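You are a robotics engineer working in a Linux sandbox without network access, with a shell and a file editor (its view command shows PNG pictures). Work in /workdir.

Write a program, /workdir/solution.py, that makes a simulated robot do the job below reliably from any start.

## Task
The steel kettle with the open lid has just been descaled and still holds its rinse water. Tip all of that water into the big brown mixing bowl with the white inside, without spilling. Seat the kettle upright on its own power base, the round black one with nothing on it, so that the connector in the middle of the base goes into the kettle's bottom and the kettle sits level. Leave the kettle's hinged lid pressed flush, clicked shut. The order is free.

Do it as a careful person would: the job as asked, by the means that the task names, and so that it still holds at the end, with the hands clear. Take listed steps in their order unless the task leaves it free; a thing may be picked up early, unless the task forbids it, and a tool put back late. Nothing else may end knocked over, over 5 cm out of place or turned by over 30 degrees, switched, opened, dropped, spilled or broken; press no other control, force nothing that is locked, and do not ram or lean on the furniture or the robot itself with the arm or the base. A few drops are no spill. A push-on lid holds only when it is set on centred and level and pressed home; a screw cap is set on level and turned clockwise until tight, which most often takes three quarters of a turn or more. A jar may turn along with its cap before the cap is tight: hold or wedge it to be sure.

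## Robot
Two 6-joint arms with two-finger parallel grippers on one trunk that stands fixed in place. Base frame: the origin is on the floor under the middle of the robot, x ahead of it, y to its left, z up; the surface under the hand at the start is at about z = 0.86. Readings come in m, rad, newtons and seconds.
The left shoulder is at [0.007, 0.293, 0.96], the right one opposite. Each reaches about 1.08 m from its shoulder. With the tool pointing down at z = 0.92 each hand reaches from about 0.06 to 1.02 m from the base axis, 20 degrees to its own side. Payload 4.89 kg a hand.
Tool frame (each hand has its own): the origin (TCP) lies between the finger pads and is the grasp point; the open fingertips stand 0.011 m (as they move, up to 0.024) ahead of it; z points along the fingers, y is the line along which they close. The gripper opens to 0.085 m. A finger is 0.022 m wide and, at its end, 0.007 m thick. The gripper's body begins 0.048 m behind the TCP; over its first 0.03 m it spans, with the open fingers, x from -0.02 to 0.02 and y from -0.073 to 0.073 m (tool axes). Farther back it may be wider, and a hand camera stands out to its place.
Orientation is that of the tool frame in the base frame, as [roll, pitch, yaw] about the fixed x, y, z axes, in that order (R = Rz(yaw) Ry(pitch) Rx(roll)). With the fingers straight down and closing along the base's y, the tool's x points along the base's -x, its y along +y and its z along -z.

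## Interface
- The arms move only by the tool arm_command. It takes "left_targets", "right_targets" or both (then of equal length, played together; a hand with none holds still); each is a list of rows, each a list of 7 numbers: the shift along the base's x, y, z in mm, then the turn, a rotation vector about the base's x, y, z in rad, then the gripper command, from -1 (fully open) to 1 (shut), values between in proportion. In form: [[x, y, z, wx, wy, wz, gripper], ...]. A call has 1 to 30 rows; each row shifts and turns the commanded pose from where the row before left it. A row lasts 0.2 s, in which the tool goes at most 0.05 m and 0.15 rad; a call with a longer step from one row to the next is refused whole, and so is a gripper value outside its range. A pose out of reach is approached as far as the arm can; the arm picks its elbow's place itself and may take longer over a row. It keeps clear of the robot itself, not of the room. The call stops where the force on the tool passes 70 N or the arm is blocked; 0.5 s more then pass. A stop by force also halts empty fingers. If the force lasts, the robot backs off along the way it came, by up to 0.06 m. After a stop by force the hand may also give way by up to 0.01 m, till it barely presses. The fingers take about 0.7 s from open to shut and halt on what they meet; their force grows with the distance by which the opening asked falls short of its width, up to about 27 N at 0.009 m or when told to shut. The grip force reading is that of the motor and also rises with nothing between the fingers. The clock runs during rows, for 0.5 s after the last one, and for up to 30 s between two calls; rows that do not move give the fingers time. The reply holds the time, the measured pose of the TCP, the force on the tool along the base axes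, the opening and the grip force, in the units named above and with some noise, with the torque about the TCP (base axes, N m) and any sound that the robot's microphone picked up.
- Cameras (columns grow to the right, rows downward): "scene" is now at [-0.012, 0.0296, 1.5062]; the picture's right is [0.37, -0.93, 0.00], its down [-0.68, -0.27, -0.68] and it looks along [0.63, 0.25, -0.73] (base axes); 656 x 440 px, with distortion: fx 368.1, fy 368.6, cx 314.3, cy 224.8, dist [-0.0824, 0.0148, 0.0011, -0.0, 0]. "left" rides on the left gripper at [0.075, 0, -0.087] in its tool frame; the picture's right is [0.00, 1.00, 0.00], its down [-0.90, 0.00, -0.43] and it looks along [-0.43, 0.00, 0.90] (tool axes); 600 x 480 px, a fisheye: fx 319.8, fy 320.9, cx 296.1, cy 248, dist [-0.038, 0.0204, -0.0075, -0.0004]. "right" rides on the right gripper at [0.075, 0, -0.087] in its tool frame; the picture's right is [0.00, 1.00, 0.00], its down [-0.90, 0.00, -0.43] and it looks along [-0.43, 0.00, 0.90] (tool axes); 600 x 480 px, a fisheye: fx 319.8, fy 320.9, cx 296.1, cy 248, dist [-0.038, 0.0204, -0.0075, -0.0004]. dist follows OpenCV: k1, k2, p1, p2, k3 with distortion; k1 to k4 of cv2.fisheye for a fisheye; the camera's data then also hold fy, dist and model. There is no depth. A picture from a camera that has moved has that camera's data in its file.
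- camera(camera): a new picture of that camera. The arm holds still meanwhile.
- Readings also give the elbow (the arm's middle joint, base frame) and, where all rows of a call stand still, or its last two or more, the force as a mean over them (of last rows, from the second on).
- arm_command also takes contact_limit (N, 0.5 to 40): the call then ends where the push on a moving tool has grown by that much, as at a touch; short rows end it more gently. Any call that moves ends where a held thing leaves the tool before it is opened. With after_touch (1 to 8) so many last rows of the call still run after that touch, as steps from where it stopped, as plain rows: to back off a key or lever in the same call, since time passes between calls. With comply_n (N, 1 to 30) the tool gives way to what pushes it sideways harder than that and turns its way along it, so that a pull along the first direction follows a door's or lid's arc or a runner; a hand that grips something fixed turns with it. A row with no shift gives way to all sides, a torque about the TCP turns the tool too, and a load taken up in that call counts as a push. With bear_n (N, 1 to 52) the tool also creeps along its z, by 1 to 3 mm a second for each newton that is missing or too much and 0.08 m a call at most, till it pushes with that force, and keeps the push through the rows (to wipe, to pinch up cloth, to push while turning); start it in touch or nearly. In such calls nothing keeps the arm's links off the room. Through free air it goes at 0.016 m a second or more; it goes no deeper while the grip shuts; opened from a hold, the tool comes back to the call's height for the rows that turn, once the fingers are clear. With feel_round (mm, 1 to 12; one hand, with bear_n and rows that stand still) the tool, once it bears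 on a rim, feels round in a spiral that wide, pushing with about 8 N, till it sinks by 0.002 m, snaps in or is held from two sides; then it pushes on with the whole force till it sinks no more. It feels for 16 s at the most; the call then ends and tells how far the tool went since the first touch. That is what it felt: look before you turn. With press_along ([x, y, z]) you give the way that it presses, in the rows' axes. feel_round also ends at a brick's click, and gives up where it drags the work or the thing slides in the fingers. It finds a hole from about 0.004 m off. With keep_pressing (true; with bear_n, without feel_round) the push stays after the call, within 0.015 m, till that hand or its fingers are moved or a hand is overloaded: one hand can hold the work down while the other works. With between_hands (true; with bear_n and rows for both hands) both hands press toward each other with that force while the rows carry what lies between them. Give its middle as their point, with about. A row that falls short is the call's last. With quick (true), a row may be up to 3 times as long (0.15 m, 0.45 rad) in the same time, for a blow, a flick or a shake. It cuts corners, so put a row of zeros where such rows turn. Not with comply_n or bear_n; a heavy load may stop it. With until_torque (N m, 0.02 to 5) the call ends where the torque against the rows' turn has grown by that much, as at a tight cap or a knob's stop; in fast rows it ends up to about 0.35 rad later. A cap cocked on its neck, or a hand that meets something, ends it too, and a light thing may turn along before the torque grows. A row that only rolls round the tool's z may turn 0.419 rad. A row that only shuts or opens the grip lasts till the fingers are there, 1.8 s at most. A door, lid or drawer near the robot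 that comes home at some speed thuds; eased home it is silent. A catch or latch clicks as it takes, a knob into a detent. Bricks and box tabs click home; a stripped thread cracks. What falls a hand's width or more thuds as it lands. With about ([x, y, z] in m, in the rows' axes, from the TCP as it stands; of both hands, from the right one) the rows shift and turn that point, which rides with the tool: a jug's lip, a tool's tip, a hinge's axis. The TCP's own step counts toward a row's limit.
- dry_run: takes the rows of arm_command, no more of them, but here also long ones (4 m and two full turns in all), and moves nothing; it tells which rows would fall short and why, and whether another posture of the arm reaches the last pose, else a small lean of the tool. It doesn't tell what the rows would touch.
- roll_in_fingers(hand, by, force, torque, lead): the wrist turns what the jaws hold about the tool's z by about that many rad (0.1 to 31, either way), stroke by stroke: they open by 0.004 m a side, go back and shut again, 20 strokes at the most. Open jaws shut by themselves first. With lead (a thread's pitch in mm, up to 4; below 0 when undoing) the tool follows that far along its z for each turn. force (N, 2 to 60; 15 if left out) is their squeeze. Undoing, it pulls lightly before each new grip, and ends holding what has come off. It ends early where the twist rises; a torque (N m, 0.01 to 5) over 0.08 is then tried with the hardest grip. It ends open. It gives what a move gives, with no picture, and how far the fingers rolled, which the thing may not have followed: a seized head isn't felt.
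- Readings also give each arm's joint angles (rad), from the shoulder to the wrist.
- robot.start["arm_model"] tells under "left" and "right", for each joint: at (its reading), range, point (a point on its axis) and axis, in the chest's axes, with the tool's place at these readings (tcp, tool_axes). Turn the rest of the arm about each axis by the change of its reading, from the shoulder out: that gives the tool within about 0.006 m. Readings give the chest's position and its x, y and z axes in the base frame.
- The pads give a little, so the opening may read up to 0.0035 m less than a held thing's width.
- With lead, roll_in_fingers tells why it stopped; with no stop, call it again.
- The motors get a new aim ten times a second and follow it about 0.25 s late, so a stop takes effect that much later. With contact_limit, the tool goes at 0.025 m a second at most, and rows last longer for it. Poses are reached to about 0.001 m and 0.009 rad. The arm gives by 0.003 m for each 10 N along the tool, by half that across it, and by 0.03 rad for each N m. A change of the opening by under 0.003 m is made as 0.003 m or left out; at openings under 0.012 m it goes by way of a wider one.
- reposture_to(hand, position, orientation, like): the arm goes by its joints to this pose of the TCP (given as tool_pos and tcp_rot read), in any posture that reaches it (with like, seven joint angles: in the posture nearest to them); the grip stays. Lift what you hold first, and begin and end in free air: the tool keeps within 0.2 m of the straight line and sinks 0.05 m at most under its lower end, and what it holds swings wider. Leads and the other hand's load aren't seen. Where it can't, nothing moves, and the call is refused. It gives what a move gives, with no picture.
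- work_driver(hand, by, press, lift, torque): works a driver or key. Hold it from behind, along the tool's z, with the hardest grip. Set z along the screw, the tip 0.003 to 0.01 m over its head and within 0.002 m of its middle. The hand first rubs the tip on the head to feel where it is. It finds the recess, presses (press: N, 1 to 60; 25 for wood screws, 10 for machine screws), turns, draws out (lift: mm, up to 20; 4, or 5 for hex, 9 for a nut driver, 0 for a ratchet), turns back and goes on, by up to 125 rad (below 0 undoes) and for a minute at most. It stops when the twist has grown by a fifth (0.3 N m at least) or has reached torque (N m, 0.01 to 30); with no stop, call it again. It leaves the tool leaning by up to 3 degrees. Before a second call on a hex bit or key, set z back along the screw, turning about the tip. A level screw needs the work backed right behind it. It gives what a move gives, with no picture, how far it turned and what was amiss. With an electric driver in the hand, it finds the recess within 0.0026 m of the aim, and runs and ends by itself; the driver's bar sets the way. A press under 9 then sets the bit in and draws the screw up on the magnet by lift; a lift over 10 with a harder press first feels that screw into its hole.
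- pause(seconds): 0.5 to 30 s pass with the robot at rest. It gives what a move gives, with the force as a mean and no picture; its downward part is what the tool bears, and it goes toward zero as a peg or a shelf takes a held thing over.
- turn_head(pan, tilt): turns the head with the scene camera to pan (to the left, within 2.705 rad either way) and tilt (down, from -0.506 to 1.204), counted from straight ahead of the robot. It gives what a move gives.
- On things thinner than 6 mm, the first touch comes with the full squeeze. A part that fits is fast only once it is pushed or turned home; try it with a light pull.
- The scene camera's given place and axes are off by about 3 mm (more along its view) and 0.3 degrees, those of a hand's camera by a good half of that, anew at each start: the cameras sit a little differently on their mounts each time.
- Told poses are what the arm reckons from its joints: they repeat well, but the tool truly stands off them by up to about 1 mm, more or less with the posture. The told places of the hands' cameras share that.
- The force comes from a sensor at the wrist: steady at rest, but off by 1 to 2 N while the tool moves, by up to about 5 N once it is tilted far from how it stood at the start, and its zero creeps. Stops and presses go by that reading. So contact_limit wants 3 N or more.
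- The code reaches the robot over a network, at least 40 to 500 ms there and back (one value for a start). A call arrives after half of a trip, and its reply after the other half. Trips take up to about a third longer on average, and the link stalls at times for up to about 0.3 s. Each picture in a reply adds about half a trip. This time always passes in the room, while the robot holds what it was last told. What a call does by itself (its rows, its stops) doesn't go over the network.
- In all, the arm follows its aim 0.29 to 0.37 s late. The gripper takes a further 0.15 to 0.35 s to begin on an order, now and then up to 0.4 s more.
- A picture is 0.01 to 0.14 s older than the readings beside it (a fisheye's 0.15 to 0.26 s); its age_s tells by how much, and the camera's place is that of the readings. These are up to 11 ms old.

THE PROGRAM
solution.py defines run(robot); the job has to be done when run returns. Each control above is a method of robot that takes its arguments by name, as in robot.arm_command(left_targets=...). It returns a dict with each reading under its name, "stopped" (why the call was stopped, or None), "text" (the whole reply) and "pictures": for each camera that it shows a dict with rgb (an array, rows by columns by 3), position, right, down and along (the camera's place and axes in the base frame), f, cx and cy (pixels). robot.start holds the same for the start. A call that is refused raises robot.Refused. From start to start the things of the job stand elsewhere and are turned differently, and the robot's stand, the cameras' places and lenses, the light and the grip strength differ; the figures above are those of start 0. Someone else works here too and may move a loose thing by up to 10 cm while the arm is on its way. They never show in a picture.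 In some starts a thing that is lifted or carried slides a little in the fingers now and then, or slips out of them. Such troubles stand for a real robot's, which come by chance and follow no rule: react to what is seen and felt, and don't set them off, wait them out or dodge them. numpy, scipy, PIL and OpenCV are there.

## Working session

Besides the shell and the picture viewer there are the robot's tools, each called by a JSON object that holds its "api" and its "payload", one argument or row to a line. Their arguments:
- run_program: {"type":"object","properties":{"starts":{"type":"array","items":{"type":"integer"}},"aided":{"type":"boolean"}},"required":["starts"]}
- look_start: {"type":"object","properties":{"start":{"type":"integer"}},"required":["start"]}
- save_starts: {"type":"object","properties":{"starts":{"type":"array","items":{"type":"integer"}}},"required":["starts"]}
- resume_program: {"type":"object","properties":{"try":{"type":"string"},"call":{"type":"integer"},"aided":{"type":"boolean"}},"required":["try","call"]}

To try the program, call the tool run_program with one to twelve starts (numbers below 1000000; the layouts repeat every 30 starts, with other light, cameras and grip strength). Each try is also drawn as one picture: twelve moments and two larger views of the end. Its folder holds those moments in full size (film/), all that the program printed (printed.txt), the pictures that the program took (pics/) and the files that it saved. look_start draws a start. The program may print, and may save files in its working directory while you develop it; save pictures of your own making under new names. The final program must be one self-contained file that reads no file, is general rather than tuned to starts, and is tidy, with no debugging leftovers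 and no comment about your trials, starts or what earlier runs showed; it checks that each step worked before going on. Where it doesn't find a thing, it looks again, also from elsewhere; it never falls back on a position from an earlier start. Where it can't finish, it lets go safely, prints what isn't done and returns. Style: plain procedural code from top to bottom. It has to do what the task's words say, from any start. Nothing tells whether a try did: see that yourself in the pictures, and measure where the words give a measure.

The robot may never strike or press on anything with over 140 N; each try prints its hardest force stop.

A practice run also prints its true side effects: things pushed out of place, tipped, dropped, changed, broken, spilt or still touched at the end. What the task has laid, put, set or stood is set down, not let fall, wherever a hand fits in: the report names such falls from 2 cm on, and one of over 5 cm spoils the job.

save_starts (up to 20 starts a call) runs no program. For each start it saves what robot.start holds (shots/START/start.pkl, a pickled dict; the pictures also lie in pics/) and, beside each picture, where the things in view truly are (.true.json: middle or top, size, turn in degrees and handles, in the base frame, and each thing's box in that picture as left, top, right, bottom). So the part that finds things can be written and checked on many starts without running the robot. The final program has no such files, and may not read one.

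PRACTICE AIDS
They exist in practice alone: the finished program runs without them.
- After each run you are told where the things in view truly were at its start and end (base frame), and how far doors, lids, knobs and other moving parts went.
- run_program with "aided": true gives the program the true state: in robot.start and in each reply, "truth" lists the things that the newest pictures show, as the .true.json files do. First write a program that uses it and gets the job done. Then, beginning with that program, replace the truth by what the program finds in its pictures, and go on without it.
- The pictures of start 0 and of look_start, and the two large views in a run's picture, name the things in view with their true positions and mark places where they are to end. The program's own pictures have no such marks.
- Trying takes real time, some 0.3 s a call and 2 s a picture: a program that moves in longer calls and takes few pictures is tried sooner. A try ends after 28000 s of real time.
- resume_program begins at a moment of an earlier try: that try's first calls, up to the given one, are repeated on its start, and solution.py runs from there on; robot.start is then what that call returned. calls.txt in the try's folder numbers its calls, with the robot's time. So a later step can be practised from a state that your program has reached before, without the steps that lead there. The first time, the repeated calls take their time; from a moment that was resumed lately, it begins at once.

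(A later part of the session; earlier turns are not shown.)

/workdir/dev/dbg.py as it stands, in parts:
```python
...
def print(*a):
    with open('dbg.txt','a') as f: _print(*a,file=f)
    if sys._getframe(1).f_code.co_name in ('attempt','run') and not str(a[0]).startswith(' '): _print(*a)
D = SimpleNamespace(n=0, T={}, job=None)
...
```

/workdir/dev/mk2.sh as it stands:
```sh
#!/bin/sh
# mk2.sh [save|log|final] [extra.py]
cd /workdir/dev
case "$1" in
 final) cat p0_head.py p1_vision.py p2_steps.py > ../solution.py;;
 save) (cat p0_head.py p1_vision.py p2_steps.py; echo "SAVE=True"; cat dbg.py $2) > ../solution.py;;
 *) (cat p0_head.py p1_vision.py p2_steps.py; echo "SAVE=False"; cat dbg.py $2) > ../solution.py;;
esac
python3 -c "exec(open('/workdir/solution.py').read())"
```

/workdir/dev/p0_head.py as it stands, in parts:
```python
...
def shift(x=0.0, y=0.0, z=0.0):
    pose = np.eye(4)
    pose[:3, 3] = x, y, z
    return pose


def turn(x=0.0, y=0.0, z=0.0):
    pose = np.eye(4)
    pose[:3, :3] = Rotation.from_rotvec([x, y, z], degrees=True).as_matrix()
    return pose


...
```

```bash
cd /workdir/dev; cat p1_vision.py; cat dbg.py; cat x3.py
```

```text
# ---------------------------------------------------------------- pictures

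def project(picture, points):
    """Pixels of points given in the base frame, and which of them the picture shows."""
    d = points - picture["position"]
    x, y, z = d @ picture["right"], d @ picture["down"], d @ picture["along"]
    k = picture["dist"]
    r = np.hypot(x, y) + 1e-12
    off_axis = np.arctan2(r, z)
    if picture["model"] == "fisheye":
        t = np.minimum(off_axis, 1.2)
        scale = t * (1 + k[0] * t ** 2 + k[1] * t ** 4 + k[2] * t ** 6 + k[3] * t ** 8) / r
        u, v = x * scale, y * scale
        # The hand's own fingers hide what lies beyond the tool's mid-plane behind their tips.
        ahead, across = 0.902 * z - 0.431 * y, 0.431 * z + 0.902 * y
        hidden = (ahead * 0.075 < across * 0.122) & (np.abs(x) * 0.055 < across * 0.085)
        shown = (off_axis < 1.0) & ~hidden
    else:
        x, y = x / np.maximum(z, 1e-3), y / np.maximum(z, 1e-3)
        r2 = np.minimum(x * x + y * y, 2.0)
        scale = 1 + k[0] * r2 + k[1] * r2 ** 2 + k[4] * r2 ** 3
        u = x * scale + 2 * k[2] * x * y + k[3] * (r2 + 2 * x * x)
        v = y * scale + k[2] * (r2 + 2 * y * y) + 2 * k[3] * x * y
        shown = off_axis < 0.95
    pixels = np.stack([picture["f"] * u + picture["cx"], picture["fy"] * v + picture["cy"]], -1)
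    rows, columns = picture["rgb"].shape[:2]
    return pixels, shown & ((pixels > 3) & (pixels < [columns - 4, rows - 4])).all(-1)


def prepare(picture):
    """Add the maps that searching and fitting use, scaled by the counter's own colour."""
    rgb = cv2.GaussianBlur(np.asarray(picture["rgb"], np.float32), (0, 0), 0.8)
    red, green, blue = rgb.transpose(2, 0, 1)
    light = (red + green + blue) / 3
    warmth = (red - blue) / (3 * light + 30)
    counter = (warmth > 0.11) & (red > 1.12 * green) & (red > 90)
    usual_light, usual_warmth = 130.0, 0.25
    if counter.mean() > 0.02:
        usual_light, usual_warmth = np.median(light[counter]), np.median(warmth[counter])
    light, warmth = light / usual_light, warmth / usual_warmth
    dark = np.clip((0.62 - light) / 0.2, 0, 1)
    orange = np.clip((warmth - 0.45) / 0.25, 0, 1) * (1 - dark)
    white = np.clip((light - 0.75) / 0.25, 0, 1) * (1 - orange)
    return dict(picture, light=light, tint=-blue / (red + 20), dark=dark, orange=orange, white=white)


def sample(image, pixels):
    return map_coordinates(image, [pixels[..., 1], pixels[..., 0]], order=1, mode="nearest")


def camera_axes(picture):
    return np.array([picture["right"], picture["down"], picture["along"]], float)


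def mount_error(picture):
    """How far a hand camera sits off its told place, in its own axes, judged by the holes in the open fingers."""
    level = np.log(picture["light"] + 0.1)
    spots = cv2.GaussianBlur(level, (0, 0), 5) - cv2.GaussianBlur(level, (0, 0), 2.5)
    steps = np.linspace(-0.009, 0.009, 73)
    errors = np.stack(np.meshgrid(steps, steps, steps), -1).reshape(-1, 3)
    places = (picture["position"] + (hole - errors) @ camera_axes(picture) for hole in FINGER_HOLES)
    score = sum(sample(spots, project(picture, points)[0]) for points in places) / len(FINGER_HOLES)
    return errors[score.argmax()] * (score.max() > 0.2)


def search(pictures, template, yaws=(0,), count=4):
    """Best upright poses on the counter for a template of (map name, weight, points) groups."""
    margin = int(0.17 / SEARCH_CELL)
    xs, ys = (np.arange(lo - margin * SEARCH_CELL, hi + margin * SEARCH_CELL, SEARCH_CELL)
              for lo, hi in (SEARCH_X, SEARCH_Y))
    grid = np.stack(np.meshgrid(xs, ys, [COUNTER_Z], indexing="ij"), -1)[:, :, 0]
    nx, ny = len(xs) - 2 * margin, len(ys) - 2 * margin
    layers = {}
    for name, _, points in template:
        for z in points[:, 2]:
            if (name, z) not in layers:
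                views = [project(picture, grid + [0, 0, z]) for picture in pictures]
                layers[name, z] = sum(sample(picture[name], pixels) * shown
                                      for picture, (pixels, shown) in zip(pictures, views))
    scores = np.zeros((len(yaws), nx, ny), np.float32)
    for score, yaw in zip(scores, yaws):
        for name, weight, points in template:
            cells = np.round(apply(turn(z=yaw), points)[:, :2] / SEARCH_CELL).astype(int) + margin
            for (i, j), z in zip(cells, points[:, 2]):
                score += weight / len(points) * layers[name, z][i:i + nx, j:j + ny]
    peaks = np.argwhere(scores == maximum_filter(scores, (5, 15, 15), mode=("wrap", "nearest", "nearest")))
    peaks = peaks[np.argsort(-scores[tuple(peaks.T)])[:count]]
    return [shift(xs[i + margin], ys[j + margin], COUNTER_Z) @ turn(z=yaws[k]) for k, i, j in peaks]


def find_edges(picture, channel, edges, pose, reach):
    """Look across each model edge for the step up to its bright side, within reach pixels."""
    points, along, outward = edges(apply(np.linalg.inv(pose), picture["position"])).transpose(1, 0, 2)
    pixels, shown = project(picture, apply(pose, points))
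    tangent = unit(project(picture, apply(pose, points + 0.001 * along))[0] - pixels)
    normal = tangent[:, ::-1] * [1, -1]
    side = project(picture, apply(pose, points + 0.001 * outward))[0] - pixels
    normal *= np.sign((normal * side).sum(1, keepdims=True))
    points, pixels, tangent, normal = points[shown], pixels[shown], tangent[shown], normal[shown]
    steps = np.arange(-reach - 1.5, reach + 1.6, 0.5)
    line = pixels[:, None] + steps[:, None] * normal[:, None]
    profile = sum(sample(picture[channel], line + s * tangent[:, None]) for s in (-1, 0, 1)) / 3
    slope, steps = profile[:, 4:] - profile[:, :-4], steps[2:-2]
    inner = slope[:, 1:-1]
    crest = (inner >= slope[:, :-2]) & (inner >= slope[:, 2:])
    merit = crest * np.sqrt(np.maximum(inner, 0)) * np.exp(-(steps[1:-1] / reach) ** 2)
    best, each = merit.argmax(1) + 1, np.arange(len(points))
    before, at, after = (slope[each, best + s] for s in (-1, 0, 1))
    offset = steps[best] + np.clip(0.25 * (after - before) / np.maximum(2 * at - before - after, 1e-6), -0.5, 0.5)
    strength = np.clip((at - 0.02) / 0.06, 0, 1) * (merit.max(1) > 0)
    return points, normal, pixels + offset[:, None] * normal, offset, strength


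def fit(pictures, channel, edges, pose, freedom, reaches, pivot=np.zeros(3)):
    """Pull a model's edges onto those in the pictures.

    freedom is the leeway along and about the model's own axes through pivot; zero holds that one fixed.
    Returns the pose and the share of the edges in view that were found where the pose puts them.
    """
    freedom = np.asarray(freedom, float)
    free, guess = np.flatnonzero(freedom), pose
    values = np.zeros(6)

    def pose_at(v):
        return guess @ shift(*(v * freedom)[:3]) @ turn_about(pivot, *(v * freedom)[3:])

    def misses(v):
        return np.concatenate([((project(picture, apply(pose_at(v), points))[0] - seen) * normal).sum(1)
                               for picture, (points, normal, seen, _, _) in zip(pictures, found)])

    for reach in reaches:
        found = [find_edges(picture, channel, edges, pose_at(values), reach) for picture in pictures]
        strength = np.concatenate([f[4] for f in found])
        if len(strength) < 15:
            return guess, 0.0
        for _ in range(3):
            miss = misses(values)
            slopes = np.array([(misses(values + 1e-3 * np.eye(6)[i]) - miss) / 1e-3 for i in free])
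            weighted = slopes * strength / (1 + (miss / (0.3 * reach)) ** 2) ** 2
            values[free] -= np.linalg.solve(weighted @ slopes.T + np.eye(len(free)), weighted @ miss + values[free])
    return pose_at(values), float(np.mean(strength * (np.abs(misses(values)) < 1.5)))


# ---------------------------------------------------------------- models

def edge_rows(points, along, outward):
    return np.stack(np.broadcast_arrays(points, along, outward), 1)


def circle_edges(radius, z, bearings, outward=None):
    radial = ring(1.0, 0.0, bearings)
    return edge_rows(ring(radius, z, bearings), ring(1.0, 0.0, bearings + 90), radial if outward is None else outward)


def body_radius(z):
    return np.interp(z, BODY_Z, BODY_R)


def hidden_by_kettle(eye, points, lid):
    """Which points the kettle's body, handle or lid hides from an eye, all in the kettle's frame."""
    rays = unit(eye - points)
    way = points[:, None] + np.linspace(0.006, 0.26, 64)[:, None] * rays[:, None]
    z = way[..., 2]
    inside = (z > 0) & (z < BODY_Z[-1] - 0.003) & (np.hypot(way[..., 0], way[..., 1]) < body_radius(z) - 0.001)
    tube = ring(HANDLE_R, HANDLE_Z, 180.0)
    inside |= (np.linalg.norm(way[:, :, None] - tube, axis=-1) < HANDLE_TUBE - 0.002).any(-1)
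    on_lid = apply(np.linalg.inv(lid_frame(lid)), way) + [HINGE[0], 0, 0]
    inside |= (np.abs(on_lid[..., 2] - 0.002) < 0.003) & (np.hypot(on_lid[..., 0], on_lid[..., 1]) < LID_R - 0.006)
    return inside.any(1)


def lid_edges(lid):
    rows = circle_edges(LID_R, 0.001, np.arange(45, 316, 9))
    if lid:
        cut = edge_rows([[LID_CUT, y, 0.001] for y in np.linspace(-0.03, 0.03, 7)], [0, 1, 0], [1, 0, 0])
        rows = np.concatenate([rows, cut])
    rows[:, 0, 0] -= HINGE[0]
    rows = rows @ lid_frame(lid)[:3, :3].T
    rows[:, 0] += HINGE
    return rows


def kettle_edges(eye, lid):
    """Outlines of the kettle's dark parts as an eye sees them: (point, tangent, bright side)."""
    up = np.array([0.0, 0.0, 1.0])
    dense = np.arange(0, len(HANDLE_R) - 0.9, 0.5)
    tube = ring(*(np.interp(dense, np.arange(len(v)), v) for v in (HANDLE_R, HANDLE_Z)), 180.0)
    along = unit(np.gradient(tube, axis=0))
    side = unit(np.cross(along, tube - eye))
    parts = [edge_rows(tube + s * HANDLE_TUBE * side, along, s * side) for s in (1, -1)]

    heights = np.linspace(PANEL_Z[0] + 0.004, PANEL_Z[1] - 0.004, 20)
    across = 180 + np.linspace(-PANEL_HALF + 3, PANEL_HALF - 3, 16)
    wall = [circle_edges(body_radius(z), z, across, s * up) for z, s in zip(PANEL_Z, (-1, 1))]
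    wall.append(circle_edges(body_radius(FOOT_BAND), FOOT_BAND, np.arange(0, 360, 6), up))
    wall.append(circle_edges(BODY_R[0], 0.0, np.arange(0, 360, 6), -up))
    flare = np.interp(heights, (BODY_Z[1:] + BODY_Z[:-1]) / 2, np.diff(BODY_R) / np.diff(BODY_Z))
    grazing = np.degrees(np.arccos(np.clip(
        (body_radius(heights) + flare * (eye[2] - heights)) / np.hypot(eye[0], eye[1]), -1, 1)))
    for s in (1, -1):
        bearing = 180 + s * PANEL_HALF
        wall.append(edge_rows(ring(body_radius(heights), heights, bearing), ring(flare, 1.0, bearing),
                              ring(1.0, 0.0, bearing + s * 90)))
        bearing = np.degrees(np.arctan2(eye[1], eye[0])) + s * grazing
        parts.append(edge_rows(ring(body_radius(heights), heights, bearing), ring(flare, 1.0, bearing),
                               ring(1.0, 0.0, bearing)))
    wall = np.concatenate(wall)
    parts.append(wall[(unit(wall[:, 0] * [1, 1, 0]) * unit(eye - wall[:, 0])).sum(1) > 0.1])

    paddle = [edge_rows([[r, s * SWITCH_HALF, SWITCH_Z] for r in np.linspace(*SWITCH_R, 6)[1:-1]], [1, 0, 0], [0, s, 0])
              for s in (1, -1)]
    paddle.append(edge_rows([[SWITCH_R[1], y, SWITCH_Z] for y in (-0.007, 0, 0.007)], [0, 1, 0], [1, 0, 0]))
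    parts.append(np.concatenate(paddle) @ turn(z=SWITCH_BEARING)[:3, :3].T)

    if lid and eye[2] > BODY_Z[-1] + 0.05:
        parts.append(circle_edges(BODY_R[-1] - 0.002, BODY_Z[-1], np.arange(45, 316, 9)))
    rows = np.concatenate(parts + [lid_edges(lid)])
    return rows[~hidden_by_kettle(eye, rows[:, 0], lid)]


def kettle_template():
    around = np.arange(0, 360, 30)
    tube = ring(HANDLE_R[::2], HANDLE_Z[::2], 180.0)
    beside = np.concatenate([tube + [-0.012, s * 0.028, 0] for s in (1, -1)])
    switch = ring(np.mean(SWITCH_R), SWITCH_Z, np.array([SWITCH_BEARING]))
    return [("dark", 2.0, np.concatenate([ring(r, BODY_Z[-1], around) for r in (0.025, 0.047)])),
            ("dark", -1.5, ring(0.08, BODY_Z[-1], np.arange(-120, 121, 20))),
            ("dark", 1.5, tube),
            ("dark", -1.0, beside),
            ("dark", 0.4, switch),
            ("orange", 1.0, ring(0.11, 0.0, around))]


def bowl_edges(eye):
    return circle_edges(BOWL_WHITE_R, BOWL_H, np.arange(0, 360, 5))


def bowl_template():
    around = np.arange(0, 360, 15)
    return [("white", 1.0, ring(BOWL_R - 0.018, BOWL_H, around)),
            ("white", 0.3, ring(BOWL_R / 2, BOWL_H, around)),
            ("orange", 1.0, ring(BOWL_R + 0.012, BOWL_H, around))]


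def base_edges(eye):
    """The base's outline: the top of its rim on the far side, its foot on the near side."""
    bearings = np.arange(0, 360, 4)
    facing = (ring(1.0, 0.0, bearings) * unit((eye - ring(BASE_R, 0.0, bearings)) * [1, 1, 0])).sum(1)
    return circle_edges(BASE_R, np.where(facing < 0, BASE_H, 0.0), bearings)


def base_template():
    around = np.arange(0, 360, 15)
    return [("dark", 1.0, np.concatenate([ring(r, BASE_H, around) for r in (0.03, 0.06, 0.082)])),
            ("orange", 0.5, ring(BASE_R + 0.015, BASE_H, around)),
            ("orange", 0.5, ring(BASE_R + 0.015, 0.0, around))]


SLIDING = (0.03, 0.03, 0, 0, 0, 0)
STANDING = (0.03, 0.03, 0, 0, 0, 15)
LOOSE = (0.01, 0.01, 0.005, 3, 3, 6)
IN_HAND = (0.002, 0.005, 0.01, 5, 4, 5)
FROM_AFAR, FROM_NEAR = (6, 4, 3, 3), (20, 14, 10, 7, 5, 3, 3)


def best(matches):
    return max(matches, key=lambda match: match[1])


def fit_kettle(pictures, pose, lid, freedom=STANDING, reaches=FROM_NEAR, **options):
    return fit(pictures, "light", lambda eye: kettle_edges(eye, lid), pose, freedom, reaches, **options)


def fit_bowl(pictures, pose):
    return fit(pictures, "tint", bowl_edges, pose, SLIDING, FROM_AFAR)


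def fit_base(pictures, pose, reaches=FROM_AFAR):
    return fit(pictures, "light", base_edges, pose, SLIDING, reaches)


def detect_kettle(pictures):
    return best(fit_kettle(pictures, guess, lid, reaches=FROM_AFAR)
                for guess in search(pictures, kettle_template(), np.arange(0, 360, 10), 3) for lid in (LID_OPEN, 0.0))


def detect_bowl(pictures):
    return best(fit_bowl(pictures, guess) for guess in search(pictures, bowl_template()))


def detect_base(pictures):
    return best(fit_base(pictures, guess) for guess in search(pictures, base_template()))


def lid_match(picture, kettle, lid):
    """Share of the outline of the lid's outer half that a picture shows at this angle."""
    rows = lid_edges(lid)
    rows = rows[np.linalg.norm(rows[:, 0] - HINGE, axis=1) > 1.4 * LID_R]
    _, _, _, offset, strength = find_edges(picture, "light", lambda eye: rows, kettle, 6)
    return float(np.sum(strength * np.exp(-(offset / 4) ** 2))) / len(rows)


def lid_angle(picture, kettle):
    """The angle at which the lid stands up from the kettle, or zero where it does not."""
    angle, quality = best((lid, lid_match(picture, kettle, lid)) for lid in np.arange(LID_OPEN, 10, -2))
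    return angle if quality > 0.72 else 0.0


# ======== development wrappers (not part of the final program)
import pickle, sys
np.set_printoptions(suppress=True, linewidth=220, precision=1)
_print=print
def print(*a):
    with open('dbg.txt','a') as f: _print(*a,file=f)
    if sys._getframe(1).f_code.co_name in ('attempt','run') and not str(a[0]).startswith(' '): _print(*a)
D = SimpleNamespace(n=0, T={}, job=None)
def _ktruth(T):
    if 'electric kettle' not in T or 'kettle lid' not in T: return None
    k=T['electric kettle']; l=T['kettle lid']
    A=[[-0.0325,0,0.11],[-0.126,0,0.14],[-0.063,0,0.219]]; B=[k['centre'],k['handles'][0],l['pivot']]
    if 'kettle switch' in T: A.append([-0.037,0.064,0.022]); B.append(T['kettle switch']['pivot'])
    A=np.array(A);B=np.array(B)
    R=Rotation.align_vectors(B-B.mean(0),A-A.mean(0))[0].as_matrix()
    P=np.eye(4); P[:3,:3]=R; P[:3,3]=B.mean(0)-R@A.mean(0); return P
def _diff(a,b): return np.r_[(b[:3,3]-a[:3,3])*1000,np.degrees(rotation_between(a,b))]
def _who(n=2):
    f=sys._getframe(n); out=[]
    while f and f.f_code.co_name not in ('run','_run'):
        if not f.f_code.co_name.startswith(('_w','<')): out.append(f"{f.f_code.co_name}:{f.f_lineno}")
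        f=f.f_back
    return '<'.join(out[:3])
class _Robot:
    def __init__(s,r): s.r=r; s.start=r.start; s.Refused=r.Refused; s.calls=0
    def __getattr__(s,name):
        def call(**kw):
            out=getattr(s.r,name)(**kw); s.calls+=1
            if name=='camera': D.T={t['name']:t for t in out.get('truth',[])}; D.raw=out
            elif name=='arm_command':
                h='left' if 'left_targets' in kw else 'right'
                ex=[l[:200] for l in out['text'].split('\n') if not l.startswith(('time','left_','right_','chest','head')) and 'joints allow' not in l and not l.startswith('stopped in')]
                if out['stopped'] or ex: print(f"  [{s.calls}] t={out['time']:.0f}",_who(2),h,out[h+'_tool_pos'],'F',out[h+'_contact_force'],'o',out[h+'_opening'],(out['stopped'] or '')[:110],ex)
            return out
        return call
_look=look
def _wlook(job,camera):
    p=_look(job,camera); D.n+=1; D.job=job
    if SAVE:
        keep={k:p[k] for k in ('rgb','position','right','down','along','f','fy','cx','cy','dist','model')}
        pickle.dump(dict(pic=keep,T=D.T,who=_who(),cam=camera,r={k:v for k,v in job.reading.items() if k not in('pictures',)},kettle=job.kettle,hold=job.hold,lid=job.lid),open(f'snap{D.n:02d}_{camera}.pkl','wb'))
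    return p
look=_wlook
_best=best
def _wbest(m):
    r=_best(m); D.q=r[1]; return r
best=_wbest
_fit=fit
def _wfit(*a,**k):
    r=_fit(*a,**k); D.q=r[1]; return r
fit=_wfit
def _head(): return f"#{D.n:02d} [{D.job.robot.calls}] t={D.job.reading['time']:.0f}"
_tk=track_kettle
def _wtk(job,hand,*a):
    before=job.kettle
    try: return _tk(job,hand,*a)
    finally:
        K=_ktruth(D.T); print(_head(),'kettle',hand,f'q {D.q:.2f}','moved',_diff(before,job.kettle)[[0,1,5]],'err',None if K is None else _diff(K,job.kettle),'lid',D.T.get('kettle lid',{}).get('now'))
track_kettle=_wtk
_th=track_hold
def _wth(job,hand):
    try: return _th(job,hand)
    finally:
        K=_ktruth(D.T); tool=tool_pose(job,hand); P=tool@np.linalg.inv(job.hold); r=job.reading
        slip=np.r_[(job.hold[:3,3]-GRASP[:3,3])*1000,np.degrees(rotation_between(job.hold,GRASP))]
        print(_head(),'hold',hand,f'q {D.q:.2f}','slip',slip,'at',np.round(P[:3,3]*1000,1),f'tilt {tilt_of(P):.1f}','err',None if K is None else _diff(K,P),'o',r[hand+'_opening'],r[hand+'_finger_force'],'Fz',r[hand+'_contact_force'][2])
track_hold=_wth
_la=lid_angle
def _wla(p,k):
    a=_la(p,k); print('    lid',a,f'q {D.q:.2f}'); return a
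lid_angle=_wla
_find=find
def _wfind(job,name,detect):
    p=_find(job,name,detect); t=D.T.get({'kettle':'electric kettle','bowl':'mixing bowl','base':'kettle base'}[name])
    print(_head(),'find',name,np.round(p[:2,3]*1000),f'yaw {yaw_of(p):.1f} q {D.q:.2f}','true',t and t.get('centre',t.get('top'))); return p
find=_wfind
def _wrapfit(f,name,key):
    def _w(pictures,pose,*a):
        r=f(pictures,pose,*a)
        if sys._getframe(1).f_code.co_name!='<genexpr>':
            t=D.T.get(key); print(_head(),name,pictures[0]['model'],np.round(r[0][:2,3]*1000,1),f'q {r[1]:.2f}','true',t and t.get('centre',t.get('top')))
        return r
    return _w
fit_base=_wrapfit(fit_base,'base','kettle base'); fit_bowl=_wrapfit(fit_bowl,'bowl','mixing bowl')
_weigh=weigh
def _wweigh(job,hand,*a):
    w=_weigh(job,hand,*a); print(f"    weigh {w:.2f} t={job.reading['time']:.0f}",_who()); return w
weigh=_wweigh
_attempt=attempt
def attempt(job,action):
    r=_attempt(job,action)
    if not r: print(f"    ^^^ [{job.robot.calls}] t={job.reading['time']:.0f}")
    return r
_run=run
def run(robot):
    _run(_Robot(robot))

def run(robot):
    robot=_Robot(robot)
    job = SimpleNamespace(robot=robot, reading=robot.start, opening={"left": OPEN, "right": OPEN}, clicks=0,
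                          kettle=None, lid=0.0, stand=None, on_base=False, carrier=None, hold=GRASP, way_back=[])
    job.mount={k:np.zeros(3) for k in ('left','right','scene')}
    h='right'
    for op,dx,dz in ((0.04,0,0),(0.04,0.003,0),(0.04,-0.003,0),(0.04,0,-0.005),(0.04,0,0.005),(0.034,0,0),(0.034,0.003,0)):
        look(job,h); K=_ktruth(D.T); K=upright(K,0.86)
        if op!=job.opening[h]: set_fingers(job,h,op)
        move(job,h,[K@shift(dx,0.045,dz)@GRASP,K@shift(dx,0.014,dz)@GRASP],step=0.005)
        job.reading=robot.pause(seconds=0.5); F0=np.array(job.reading[h+'_contact_force']); T0=np.array(job.reading[h+'_torque'])
        out=[]
        for y in np.arange(0.012,-0.0101,-0.002):
            move(job,h,[K@shift(dx,y,dz)@GRASP],step=0.005)
            job.reading=robot.pause(seconds=0.5); F=(np.array(job.reading[h+'_contact_force'])-F0); T=np.array(job.reading[h+'_torque'])-T0
            P=np.linalg.inv(K)@tool_pose(job,h); out.append(round(float(np.linalg.norm(F)),1))
            if np.linalg.norm(F)>2.5: break
        Rt=tool_pose(job,h)[:3,:3]
        print(op,dx,dz,'y',round(y,3),'tcp-GRASP',(P[:3,3]-GRASP[:3,3])*1000,'F kettle',K[:3,:3].T@F,'F tool',Rt.T@F,'T tool x1000',Rt.T@T*1000,out)
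        move(job,h,[K@shift(dx,0.045,dz)@GRASP,K@BESIDE],step=0.008)
```

```bash
cd /workdir/dev; cat > x4.py <<'EOF'

# fake "moved thing" events: the belief is displaced once for each find
_rng=np.random.default_rng()
_seen=set()
def _jolt(p,yaw=True):
    a=_rng.uniform(0,2*np.pi); r=_rng.uniform(0.03,0.10)
    q=shift(r*np.cos(a),r*np.sin(a))@p
    if yaw: q=q@turn(z=_rng.uniform(-15,15))
    print('    JOLT',np.round((q-p)[:2,3]*1000))
    return q
_find2=find
def _wfind2(job,name,detect):
    p=_find2(job,name,detect); key=(sys._getframe(1).f_code.co_name,name)
    if key in _seen or name=='base': return p
    if name=='bowl' and D.__dict__.get('jk'):
        D.jk=False; return p
    _seen.add(key)
    if key==('empty_kettle','kettle'): D.jk=True
    return _jolt(p,name=='kettle')
find=_wfind2
_fb2=fit_base
D.nb=0
def _wfb2(pictures,pose,*a):
    r=_fb2(pictures,pose,*a)
    if sys._getframe(1).f_code.co_name=='seat_kettle':
        if ('seat_kettle','kettle') in _seen: D.nb+=1
        if D.nb==3: D.j=_jolt(np.eye(4),False)
        if D.nb in (3,4): return D.j@r[0],r[1]
    return r
fit_base=_wfb2
EOF
./mk2.sh log x4.py; cat sm.py | head -30
```

```text
import sys,glob,re
for pat in sys.argv[1:]:
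  for f in sorted(glob.glob(f'/workdir/runs/{pat}/dbg.txt')):
    out=[]; last=None; W=[]
    for l in open(f):
        m=re.search(r'hold (\w+) q ([\d.]+) slip \[(.*?)\].*tilt ([\d.]+).* o ([\d.]+) ([\d.]+)',l)
        if m:
            s=[float(x) for x in m[3].split()]
            if m[1]!=last: out.append(f'| {m[1][0].upper()} {float(m[6]):.0f}N'); last=m[1]
            out.append(f'{(s[0]**2+s[1]**2+s[2]**2)**.5:.0f}/{(s[3]**2+s[4]**2+s[5]**2)**.5:.0f}'+('?' if float(m[2])<0.6 else ''))
        elif l.startswith(('In ','Not','Done')): out.append('<<'+l.strip()+'>>'); last=None
        elif 'weigh' in l and 'pour' not in l: W.append(float(l.split()[1]))
        elif l.startswith('  [') and not re.search(r'<lower:|<shut_lid.*click',l): out.append('\n   '+l.strip()[:330]+'\n')
    print(f[14:-8],' '.join(out),'W',[round(a-b,1) for a,b in zip(W[::2],W[1::2])])
```

{"api": "run_program", "payload": {
  "starts": [60,62,67,73],
  "aided": true
}}

```text
start 60: the program ran to its end; ended at 565 s after 245 calls; force stops 0; side effects: none; picture: runs/021_start60/film.png
truly, at the start (base frame, m): electric kettle middle [0.49, -0.082, 0.97], turned -90.0 degrees; mixing bowl middle [0.483, 0.468, 0.91], turned -66.0 degrees; kettle base top [0.76, -0.275, 0.877], turned -90.0 degrees; kettle lid middle [0.491, -0.104, 1.138], turned to 81.8 degrees (shut 0.0, open 82.0); kettle switch middle [0.392, -0.106, 0.882], turned to 0.0 degrees (shut 0.0, open 14.0)
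truly, at the end (base frame, m): electric kettle middle [0.765, -0.306, 0.986], turned -81.0 degrees; mixing bowl middle [0.483, 0.468, 0.91], turned -66.0 degrees; kettle base top [0.76, -0.275, 0.877], turned -90.0 degrees; kettle lid middle [0.761, -0.277, 1.095], turned to -0.0 degrees (shut 0.0, open 82.0)
truly, parts that move: kettle lid turns from 0 (shut) to 82 (open) degrees: 81.8 at the start, -0 to 81.8 on the way, -0 at the end; kettle switch turns from 0 (shut) to 14 (open) degrees: 0 at the start, 0 to 0 on the way, 0 at the end; jam cupboard door turns from 0 (shut) to 100 (open) degrees: 0 at the start, 0 to 0 on the way, 0 at the end; coffee pot switch turns from 0 (shut) to 14 (open) degrees: -0 at the start, -0 to -0 on the way, -0 at the end; top stack drawer slides from 0 (shut) to 351 (open) mm: 0 at the start, 0 to 0 on the way, 0 at the end; cup cupboard door turns from 0 (shut) to 100 (open) degrees: 0 at the start, 0 to 0 on the way, 0 at the end; front left hob knob turns from 0 (shut) to 160 (open) degrees: 0 at the start, 0 to 0 on the way, 0 at the end; back left hob knob turns from 0 (shut) to 160 (open) degrees: 0 at the start, 0 to 0 on the way, 0 at the end
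In shut_lid: the kettle is not where it was.
In empty_kettle: the kettle is not where it was.
In seat_kettle: the kettle is not where it was.
In seat_kettle: the base is not where it was.
Done.

start 62: the program ran to its end; ended at 455 s after 207 calls; force stops 0; side effects: none; picture: runs/021_start62/film.png
truly, at the start (base frame, m): electric kettle middle [0.49, -0.082, 0.97], turned -90.0 degrees; mixing bowl middle [0.49, 0.35, 0.91], turned 80.0 degrees; kettle base top [0.76, -0.275, 0.877], turned -90.0 degrees; kettle lid middle [0.491, -0.104, 1.138], turned to 81.8 degrees (shut 0.0, open 82.0); kettle switch middle [0.392, -0.106, 0.882], turned to 0.0 degrees (shut 0.0, open 14.0)
truly, at the end (base frame, m): electric kettle middle [0.764, -0.308, 0.986], turned -80.0 degrees; mixing bowl middle [0.49, 0.35, 0.91], turned 80.0 degrees; kettle base top [0.76, -0.275, 0.877], turned -90.0 degrees; kettle lid middle [0.759, -0.279, 1.095], turned to -0.0 degrees (shut 0.0, open 82.0)
truly, parts that move: kettle lid turns from 0 (shut) to 82 (open) degrees: 81.8 at the start, -0 to 81.8 on the way, -0 at the end; kettle switch turns from 0 (shut) to 14 (open) degrees: 0 at the start, 0 to 0 on the way, 0 at the end; coffee pot switch turns from 0 (shut) to 14 (open) degrees: -0 at the start, -0 to -0 on the way, -0 at the end; jam cupboard door turns from 0 (shut) to 100 (open) degrees: 0 at the start, 0 to 0 on the way, 0 at the end; top stack drawer slides from 0 (shut) to 351 (open) mm: 0 at the start, 0 to 0 on the way, 0 at the end; front left hob knob turns from 0 (shut) to 160 (open) degrees: 0 at the start, 0 to 0 on the way, 0 at the end; back left hob knob turns from 0 (shut) to 160 (open) degrees: 0 at the start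, 0 to 0 on the way, 0 at the end
In shut_lid: the kettle is not where it was.
In empty_kettle: the kettle is not where it was.
In seat_kettle: the kettle is not where it was.
In seat_kettle: the base is not where it was.
Done.

start 67: the program ran to its end; ended at 473 s after 192 calls; force stops 0; side effects: none; picture: runs/021_start67/film.png
truly, at the start (base frame, m): electric kettle middle [0.49, -0.033, 0.97], turned -90.0 degrees; mixing bowl middle [0.457, 0.435, 0.91], turned 83.0 degrees; kettle base top [0.76, -0.225, 0.877], turned -90.0 degrees; kettle lid middle [0.491, -0.054, 1.138], turned to 81.8 degrees (shut 0.0, open 82.0); kettle switch middle [0.392, -0.057, 0.882], turned to 0.0 degrees (shut 0.0, open 14.0)
truly, at the end (base frame, m): electric kettle middle [0.764, -0.257, 0.986], turned -80.0 degrees; mixing bowl middle [0.457, 0.435, 0.91], turned 83.0 degrees; kettle base top [0.76, -0.225, 0.877], turned -90.0 degrees; kettle lid middle [0.759, -0.229, 1.095], turned to -0.0 degrees (shut 0.0, open 82.0)
truly, parts that move: kettle lid turns from 0 (shut) to 82 (open) degrees: 81.8 at the start, -0 to 81.8 on the way, -0 at the end; kettle switch turns from 0 (shut) to 14 (open) degrees: 0 at the start, 0 to 0 on the way, 0 at the end; coffee pot switch turns from 0 (shut) to 14 (open) degrees: -0 at the start, -0 to -0 on the way, -0 at the end; jam cupboard door turns from 0 (shut) to 100 (open) degrees: 0 at the start, 0 to 0 on the way, 0 at the end; top stack drawer slides from 0 (shut) to 351 (open) mm: 0 at the start, 0 to 0 on the way, 0 at the end; front left hob knob turns from 0 (shut) to 160 (open) degrees: 0 at the start, 0 to 0 on the way, 0 at the end; back left hob knob turns from 0 (shut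) to 160 (open) degrees: 0 at the start, 0 to 0 on the way, 0 at the end
In shut_lid: the kettle is not where it was.
In seat_kettle: the kettle is not where it was.
In seat_kettle: the base is not where it was.
Done.

start 73: the program ran to its end; ended at 476 s after 208 calls; force stops 0; side effects: none; picture: runs/021_start73/film.png
truly, at the start (base frame, m): electric kettle middle [0.49, -0.132, 0.97], turned -90.0 degrees; mixing bowl middle [0.511, 0.367, 0.91], turned -84.0 degrees; kettle base top [0.76, -0.325, 0.877], turned -90.0 degrees; kettle lid middle [0.491, -0.154, 1.138], turned to 81.8 degrees (shut 0.0, open 82.0); kettle switch middle [0.392, -0.156, 0.882], turned to 0.0 degrees (shut 0.0, open 14.0)
truly, at the end (base frame, m): electric kettle middle [0.764, -0.357, 0.986], turned -80.0 degrees; mixing bowl middle [0.511, 0.367, 0.91], turned -84.0 degrees; kettle base top [0.76, -0.325, 0.877], turned -90.0 degrees; kettle lid middle [0.76, -0.329, 1.095], turned to -0.0 degrees (shut 0.0, open 82.0)
truly, parts that move: kettle lid turns from 0 (shut) to 82 (open) degrees: 81.8 at the start, 0 to 81.8 on the way, -0 at the end; kettle switch turns from 0 (shut) to 14 (open) degrees: 0 at the start, 0 to 0 on the way, 0 at the end; jam cupboard door turns from 0 (shut) to 100 (open) degrees: 0 at the start, 0 to 0 on the way, 0 at the end; coffee pot switch turns from 0 (shut) to 14 (open) degrees: -0 at the start, -0 to -0 on the way, -0 at the end; top stack drawer slides from 0 (shut) to 351 (open) mm: 0 at the start, 0 to 0 on the way, 0 at the end; front left hob knob turns from 0 (shut) to 160 (open) degrees: 0 at the start, 0 to 0 on the way, 0 at the end; back left hob knob turns from 0 (shut) to 160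 (open) degrees: 0 at the start, 0 to 0 on the way, 0 at the end
In shut_lid: the kettle is not where it was.
In empty_kettle: the kettle is not where it was.
In seat_kettle: the kettle is not where it was.
In seat_kettle: the base is not where it was.
Done.
```

```bash
cd /workdir; python3 dev/sm.py '021_*'; grep -h -A3 JOLT runs/021_start6[07]/dbg.txt | cut -c1-200
```

```text
021_start60 <<In shut_lid: the kettle is not where it was.>> <<In empty_kettle: the kettle is not where it was.>> | L 34N 6/3 8/2 13/3 13/3 13/4 11/6 14/7 <<In seat_kettle: the kettle is not where it was.>> | R 33N 2/2 2/2 9/3 10/3 <<In seat_kettle: the base is not where it was.>> | R 33N 15/4 1/2 5/2 10/3 10/3 9/3 9/3 <<Done.>> W [8.8]
021_start62 <<In shut_lid: the kettle is not where it was.>> <<In empty_kettle: the kettle is not where it was.>> | L 43N 2/0 3/1 3/0 3/1 2/1 3/2 2/2 <<In seat_kettle: the kettle is not where it was.>> <<In seat_kettle: the base is not where it was.>> | R 43N 2/1 2/1 3/2 3/1 2/1 <<Done.>> W [9.1]
021_start67 <<In shut_lid: the kettle is not where it was.>> | L 34N 2/1 4/2 4/2 4/2 2/2 2/1 <<In seat_kettle: the kettle is not where it was.>> <<In seat_kettle: the base is not where it was.>> | R 34N 2/1 2/1 3/1 3/1 3/1 2/1 <<Done.>> W [9.1]
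021_start73 <<In shut_lid: the kettle is not where it was.>> <<In empty_kettle: the kettle is not where it was.>> | L 35N 1/1 1/1 1/2 1/2 1/2 2/3 1/3 <<In seat_kettle: the kettle is not where it was.>> <<In seat_kettle: the base is not where it was.>> | R 34N 1/1 1/1 2/1 2/1 2/1 <<Done.>> W [8.5]
    JOLT [21. 72.]
#02 [13] t=39 kettle right q 0.09 moved [0. 0. 0.] err [19.  68.5 -0.  -0.   0.  -7.1] lid 81.8
In shut_lid: the kettle is not where it was.
    ^^^ [13] t=39
--
    JOLT [ 19. -47.]
#08 [44] t=120 find bowl [481. 467.] yaw 0.0 q 0.95 true [0.483, 0.468, 0.91]
#09 [47] t=127 kettle left q 0.09 moved [0. 0. 0.] err [ 17.7 -49.2   0.3   0.2  -0.3 -10.3] lid -0.0
In empty_kettle: the kettle is not where it was.
--
    JOLT [ -8. -66.]
#12 [60] t=153 kettle left q 0.88 moved [1.4 1.4 0.2] err [ 0.4 -1.   0.3  0.2 -0.2  0.7] lid -0.0
#13 [63] t=158 kettle left q 0.90 moved [ 0.5  0.2 -0. ] err [ 1.  -0.7  0.3  0.2 -0.2  0.6] lid -0.0
#14 [66] t=164 kettle left q 0.84 moved [ 0.1 -0.2 -0.4] err [ 1.1 -0.9  0.3  0.2 -0.2  0.3] lid -0.0
--
    JOLT [-90. -15.]
#25 [120] t=297 base radial [482.4 -61.1] q 0.41 true [0.76, -0.275, 0.877]
#25 [120] t=297 base radial [ 762.6 -280.7] q 0.86 true [0.76, -0.275, 0.877]
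#25 [120] t=297 base radial [ 733.  -509.2] q 0.07 true [0.76, -0.275, 0.877]
--
    JOLT [ -9. -32.]
#32 [148] t=366 base radial [ 757.1 -294.2] q 0.50 true [0.76, -0.275, 0.871]
#33 [152] t=377 kettle right q 0.86 moved [ 2.3  2.1 -0.1] err [ 1.6 -0.2  0.3  0.2 -0.2  0.2] lid -0.0
#34 [155] t=381 kettle right q 0.90 moved [ 0.2 -0.1 -0.1] err [ 1.7 -0.3  0.3  0.2 -0.2  0.1] lid -0.0
--
    JOLT [43.  8.]
#02 [13] t=40 kettle right q 0.12 moved [0. 0. 0.] err [53.3  8.9  0.   0.  -0.  -1.7] lid 81.8
In shut_lid: the kettle is not where it was.
    ^^^ [13] t=40
--
    JOLT [-26. -21.]
#08 [44] t=120 find bowl [469. 436.] yaw 0.0 q 0.99 true [0.457, 0.435, 0.91]
#09 [47] t=128 kettle left q 0.87 moved [13.  17.8 -5.6] err [-2.8 -1.8  0.3  0.2 -0.2  1. ] lid -0.0
#10 [50] t=132 kettle left q 0.88 moved [ 1.3  0.5 -0.3] err [-1.4 -1.2  0.3  0.2 -0.2  0.7] lid -0.0
--
    JOLT [60. 35.]
#20 [101] t=266 base radial [ 773.9 -225.2] q 0.90 true [0.76, -0.225, 0.877]
#20 [101] t=266 base radial [493.1  -7.6] q 0.33 true [0.76, -0.225, 0.877]
#20 [101] t=266 base radial [727.2  -2.6] q 0.47 true [0.76, -0.225, 0.877]
--
    JOLT [-43.   4.]
#27 [130] t=338 base radial [ 725.2 -221.3] q 0.15 true [0.76, -0.225, 0.871]
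In seat_kettle: the base is not where it was.
    ^^^ [130] t=338
```

View /workdir/runs/021_start60/film.png

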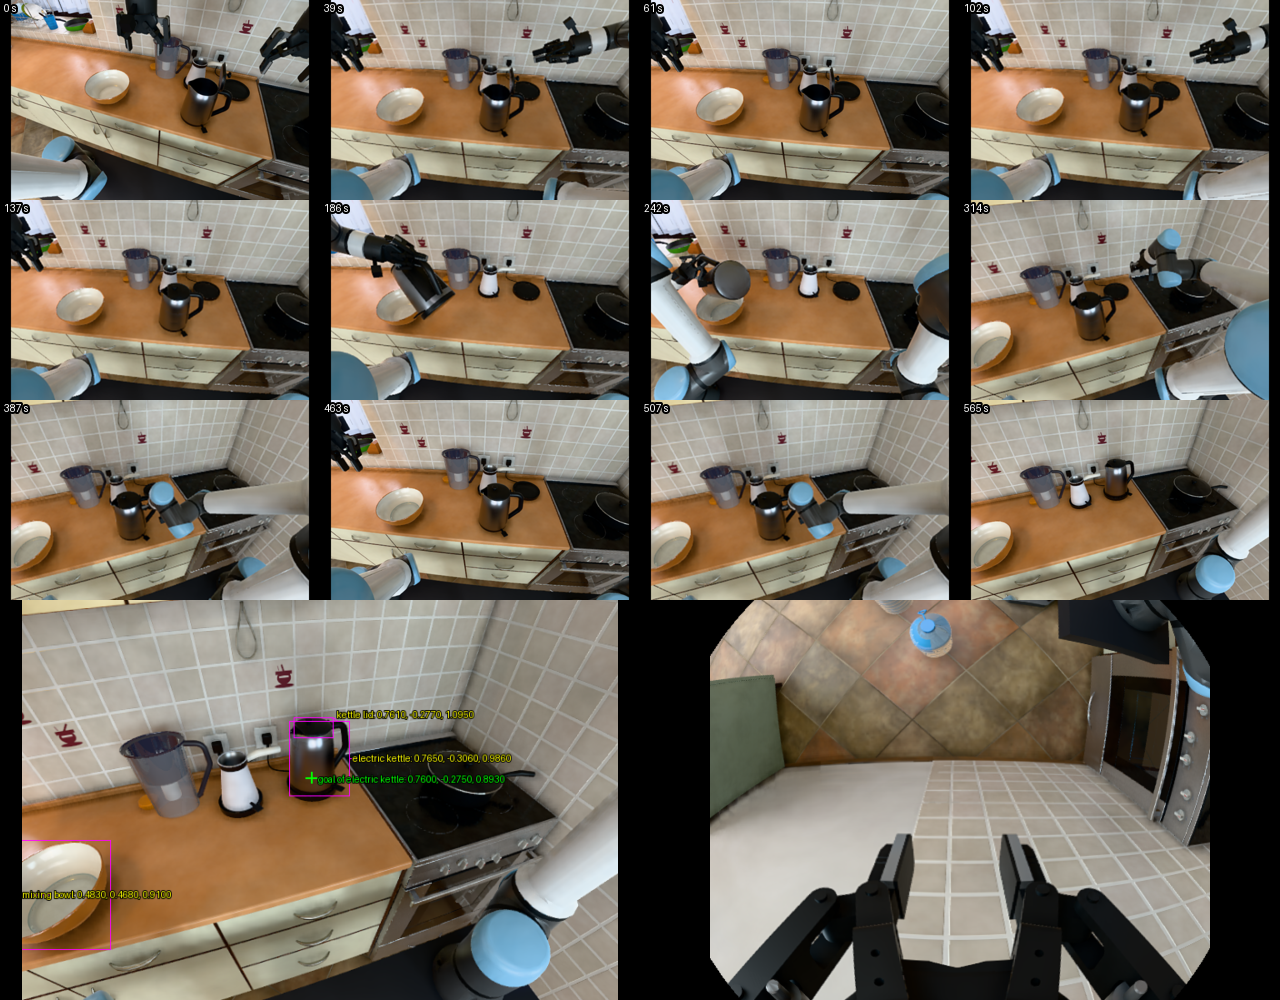

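```bash
cd /workdir/dev; cat > x5.py <<'EOF'

_rng=np.random.default_rng()
_lu=line_up
D.nl=0
def _wlu(job,target,turns):
    if turns:
        D.nl+=1; a=_rng.uniform(0,2*np.pi); r={1:0.0105,2:0.008,3:0.006}.get(D.nl,0)
        D.off=shift(r*np.cos(a),r*np.sin(a)); print('    OFFSET',D.off[:2,3]*1000)
    return _lu(job,D.off@target,turns)
line_up=_wlu
EOF
./mk2.sh log x5.py
```

```text
(no output)
```

{"api": "run_program", "payload": {
  "starts": [61,64,68,76],
  "aided": true
}}

```text
start 61: the program ran to its end; ended at 646 s after 284 calls; force stops 0; side effects: none; picture: runs/022_start61/film.png
truly, at the start (base frame, m): electric kettle middle [0.49, -0.082, 0.97], turned -90.0 degrees; mixing bowl middle [0.499, 0.303, 0.91], turned -142.0 degrees; kettle base top [0.76, -0.275, 0.877], turned -90.0 degrees; kettle lid middle [0.491, -0.104, 1.138], turned to 81.8 degrees (shut 0.0, open 82.0); kettle switch middle [0.392, -0.106, 0.882], turned to 0.0 degrees (shut 0.0, open 14.0)
truly, at the end (base frame, m): electric kettle middle [0.766, -0.312, 0.986], turned -80.0 degrees; mixing bowl middle [0.499, 0.303, 0.91], turned -141.0 degrees; kettle base top [0.76, -0.275, 0.877], turned -90.0 degrees; kettle lid middle [0.761, -0.283, 1.095], turned to -0.0 degrees (shut 0.0, open 82.0)
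truly, parts that move: kettle lid turns from 0 (shut) to 82 (open) degrees: 81.8 at the start, 0 to 81.8 on the way, -0 at the end; kettle switch turns from 0 (shut) to 14 (open) degrees: 0 at the start, 0 to 0 on the way, 0 at the end; coffee pot switch turns from 0 (shut) to 14 (open) degrees: -0 at the start, -0 to -0 on the way, -0 at the end; jam cupboard door turns from 0 (shut) to 100 (open) degrees: 0 at the start, 0 to 0 on the way, 0 at the end; top stack drawer slides from 0 (shut) to 351 (open) mm: 0 at the start, 0 to 0 on the way, 0 at the end; front left hob knob turns from 0 (shut) to 160 (open) degrees: 0 at the start, 0 to 0 on the way, 0 at the end; back left hob knob turns from 0 (shut) to 160 (open) degrees: 0 at the start, 0 to 0 on the way, 0 at the end
In seat_kettle: the kettle does not sit level in its base.
In seat_kettle: the kettle has slid in the fingers.
In seat_kettle: the kettle has slid in the fingers.
Done.

start 64: the program ran to its end; ended at 434 s after 205 calls; force stops 0; side effects: none; picture: runs/022_start64/film.png
truly, at the start (base frame, m): electric kettle middle [0.49, -0.033, 0.97], turned -90.0 degrees; mixing bowl middle [0.608, 0.536, 0.91], turned -74.0 degrees; kettle base top [0.76, -0.225, 0.877], turned -90.0 degrees; kettle lid middle [0.491, -0.054, 1.138], turned to 81.8 degrees (shut 0.0, open 82.0); kettle switch middle [0.392, -0.057, 0.882], turned to 0.0 degrees (shut 0.0, open 14.0)
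truly, at the end (base frame, m): electric kettle middle [0.762, -0.261, 0.986], turned -81.0 degrees; mixing bowl middle [0.608, 0.536, 0.91], turned -74.0 degrees; kettle base top [0.76, -0.225, 0.877], turned -90.0 degrees; kettle lid middle [0.758, -0.232, 1.095], turned to -0.0 degrees (shut 0.0, open 82.0)
truly, parts that move: kettle lid turns from 0 (shut) to 82 (open) degrees: 81.8 at the start, -0 to 81.8 on the way, -0 at the end; kettle switch turns from 0 (shut) to 14 (open) degrees: 0 at the start, 0 to 0 on the way, 0 at the end; coffee pot switch turns from 0 (shut) to 14 (open) degrees: -0 at the start, -0 to -0 on the way, -0 at the end; jam cupboard door turns from 0 (shut) to 100 (open) degrees: 0 at the start, 0 to 0 on the way, 0 at the end; top stack drawer slides from 0 (shut) to 351 (open) mm: 0 at the start, 0 to 0 on the way, 0 at the end; cup cupboard door turns from 0 (shut) to 100 (open) degrees: 0 at the start, 0 to 0 on the way, 0 at the end; front left hob knob turns from 0 (shut) to 160 (open) degrees: 0 at the start, 0 to 0 on the way, 0 at the end; back left hob knob turns from 0 (shut) to 160 (open) degrees: 0 at the start, 0 to 0 on the way, 0 at the end
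In seat_kettle: the kettle does not sit level in its base.
Done.

start 68: the program ran to its end; ended at 280 s after 139 calls; force stops 0; side effects: none; picture: runs/022_start68/film.png
truly, at the start (base frame, m): electric kettle middle [0.49, -0.133, 0.97], turned -90.0 degrees; mixing bowl middle [0.547, 0.283, 0.91], turned -83.0 degrees; kettle base top [0.76, -0.325, 0.877], turned -90.0 degrees; kettle lid middle [0.491, -0.154, 1.138], turned to 81.8 degrees (shut 0.0, open 82.0); kettle switch middle [0.392, -0.157, 0.882], turned to 0.0 degrees (shut 0.0, open 14.0)
truly, at the end (base frame, m): electric kettle middle [0.762, -0.364, 0.987], turned -81.0 degrees; mixing bowl middle [0.547, 0.283, 0.91], turned -83.0 degrees; kettle base top [0.76, -0.325, 0.877], turned -90.0 degrees; kettle lid middle [0.759, -0.335, 1.095], turned to -0.0 degrees (shut 0.0, open 82.0)
truly, parts that move: kettle lid turns from 0 (shut) to 82 (open) degrees: 81.8 at the start, 0 to 81.8 on the way, -0 at the end; kettle switch turns from 0 (shut) to 14 (open) degrees: 0 at the start, 0 to 0 on the way, 0 at the end; coffee pot switch turns from 0 (shut) to 14 (open) degrees: -0 at the start, -0 to -0 on the way, -0 at the end; jam cupboard door turns from 0 (shut) to 100 (open) degrees: 0 at the start, 0 to 0 on the way, 0 at the end; top stack drawer slides from 0 (shut) to 351 (open) mm: 0 at the start, 0 to 0 on the way, 0 at the end; front left hob knob turns from 0 (shut) to 160 (open) degrees: 0 at the start, 0 to 0 on the way, 0 at the end; back left hob knob turns from 0 (shut) to 160 (open) degrees: 0 at the start, 0 to 0 on the way, 0 at the end
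Done.

start 76: the program ran to its end; ended at 287 s after 139 calls; force stops 0; side effects: none; picture: runs/022_start76/film.png
truly, at the start (base frame, m): electric kettle middle [0.49, -0.082, 0.97], turned -90.0 degrees; mixing bowl middle [0.508, 0.35, 0.91], turned -109.0 degrees; kettle base top [0.76, -0.275, 0.877], turned -90.0 degrees; kettle lid middle [0.491, -0.104, 1.138], turned to 81.8 degrees (shut 0.0, open 82.0); kettle switch middle [0.392, -0.106, 0.882], turned to 0.0 degrees (shut 0.0, open 14.0)
truly, at the end (base frame, m): electric kettle middle [0.76, -0.308, 0.986], turned -82.0 degrees; mixing bowl middle [0.508, 0.35, 0.91], turned -109.0 degrees; kettle base top [0.76, -0.275, 0.877], turned -90.0 degrees; kettle lid middle [0.756, -0.279, 1.095], turned to -0.0 degrees (shut 0.0, open 82.0)
truly, parts that move: kettle lid turns from 0 (shut) to 82 (open) degrees: 81.8 at the start, -0 to 81.8 on the way, -0 at the end; kettle switch turns from 0 (shut) to 14 (open) degrees: 0 at the start, 0 to 0 on the way, 0 at the end; coffee pot switch turns from 0 (shut) to 14 (open) degrees: -0 at the start, -0 to -0 on the way, -0 at the end; jam cupboard door turns from 0 (shut) to 100 (open) degrees: 0 at the start, 0 to 0 on the way, 0 at the end; top stack drawer slides from 0 (shut) to 351 (open) mm: 0 at the start, 0 to 0 on the way, 0 at the end; front left hob knob turns from 0 (shut) to 160 (open) degrees: 0 at the start, 0 to 0 on the way, 0 at the end; back left hob knob turns from 0 (shut) to 160 (open) degrees: 0 at the start, 0 to 0 on the way, 0 at the end
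Done.
```

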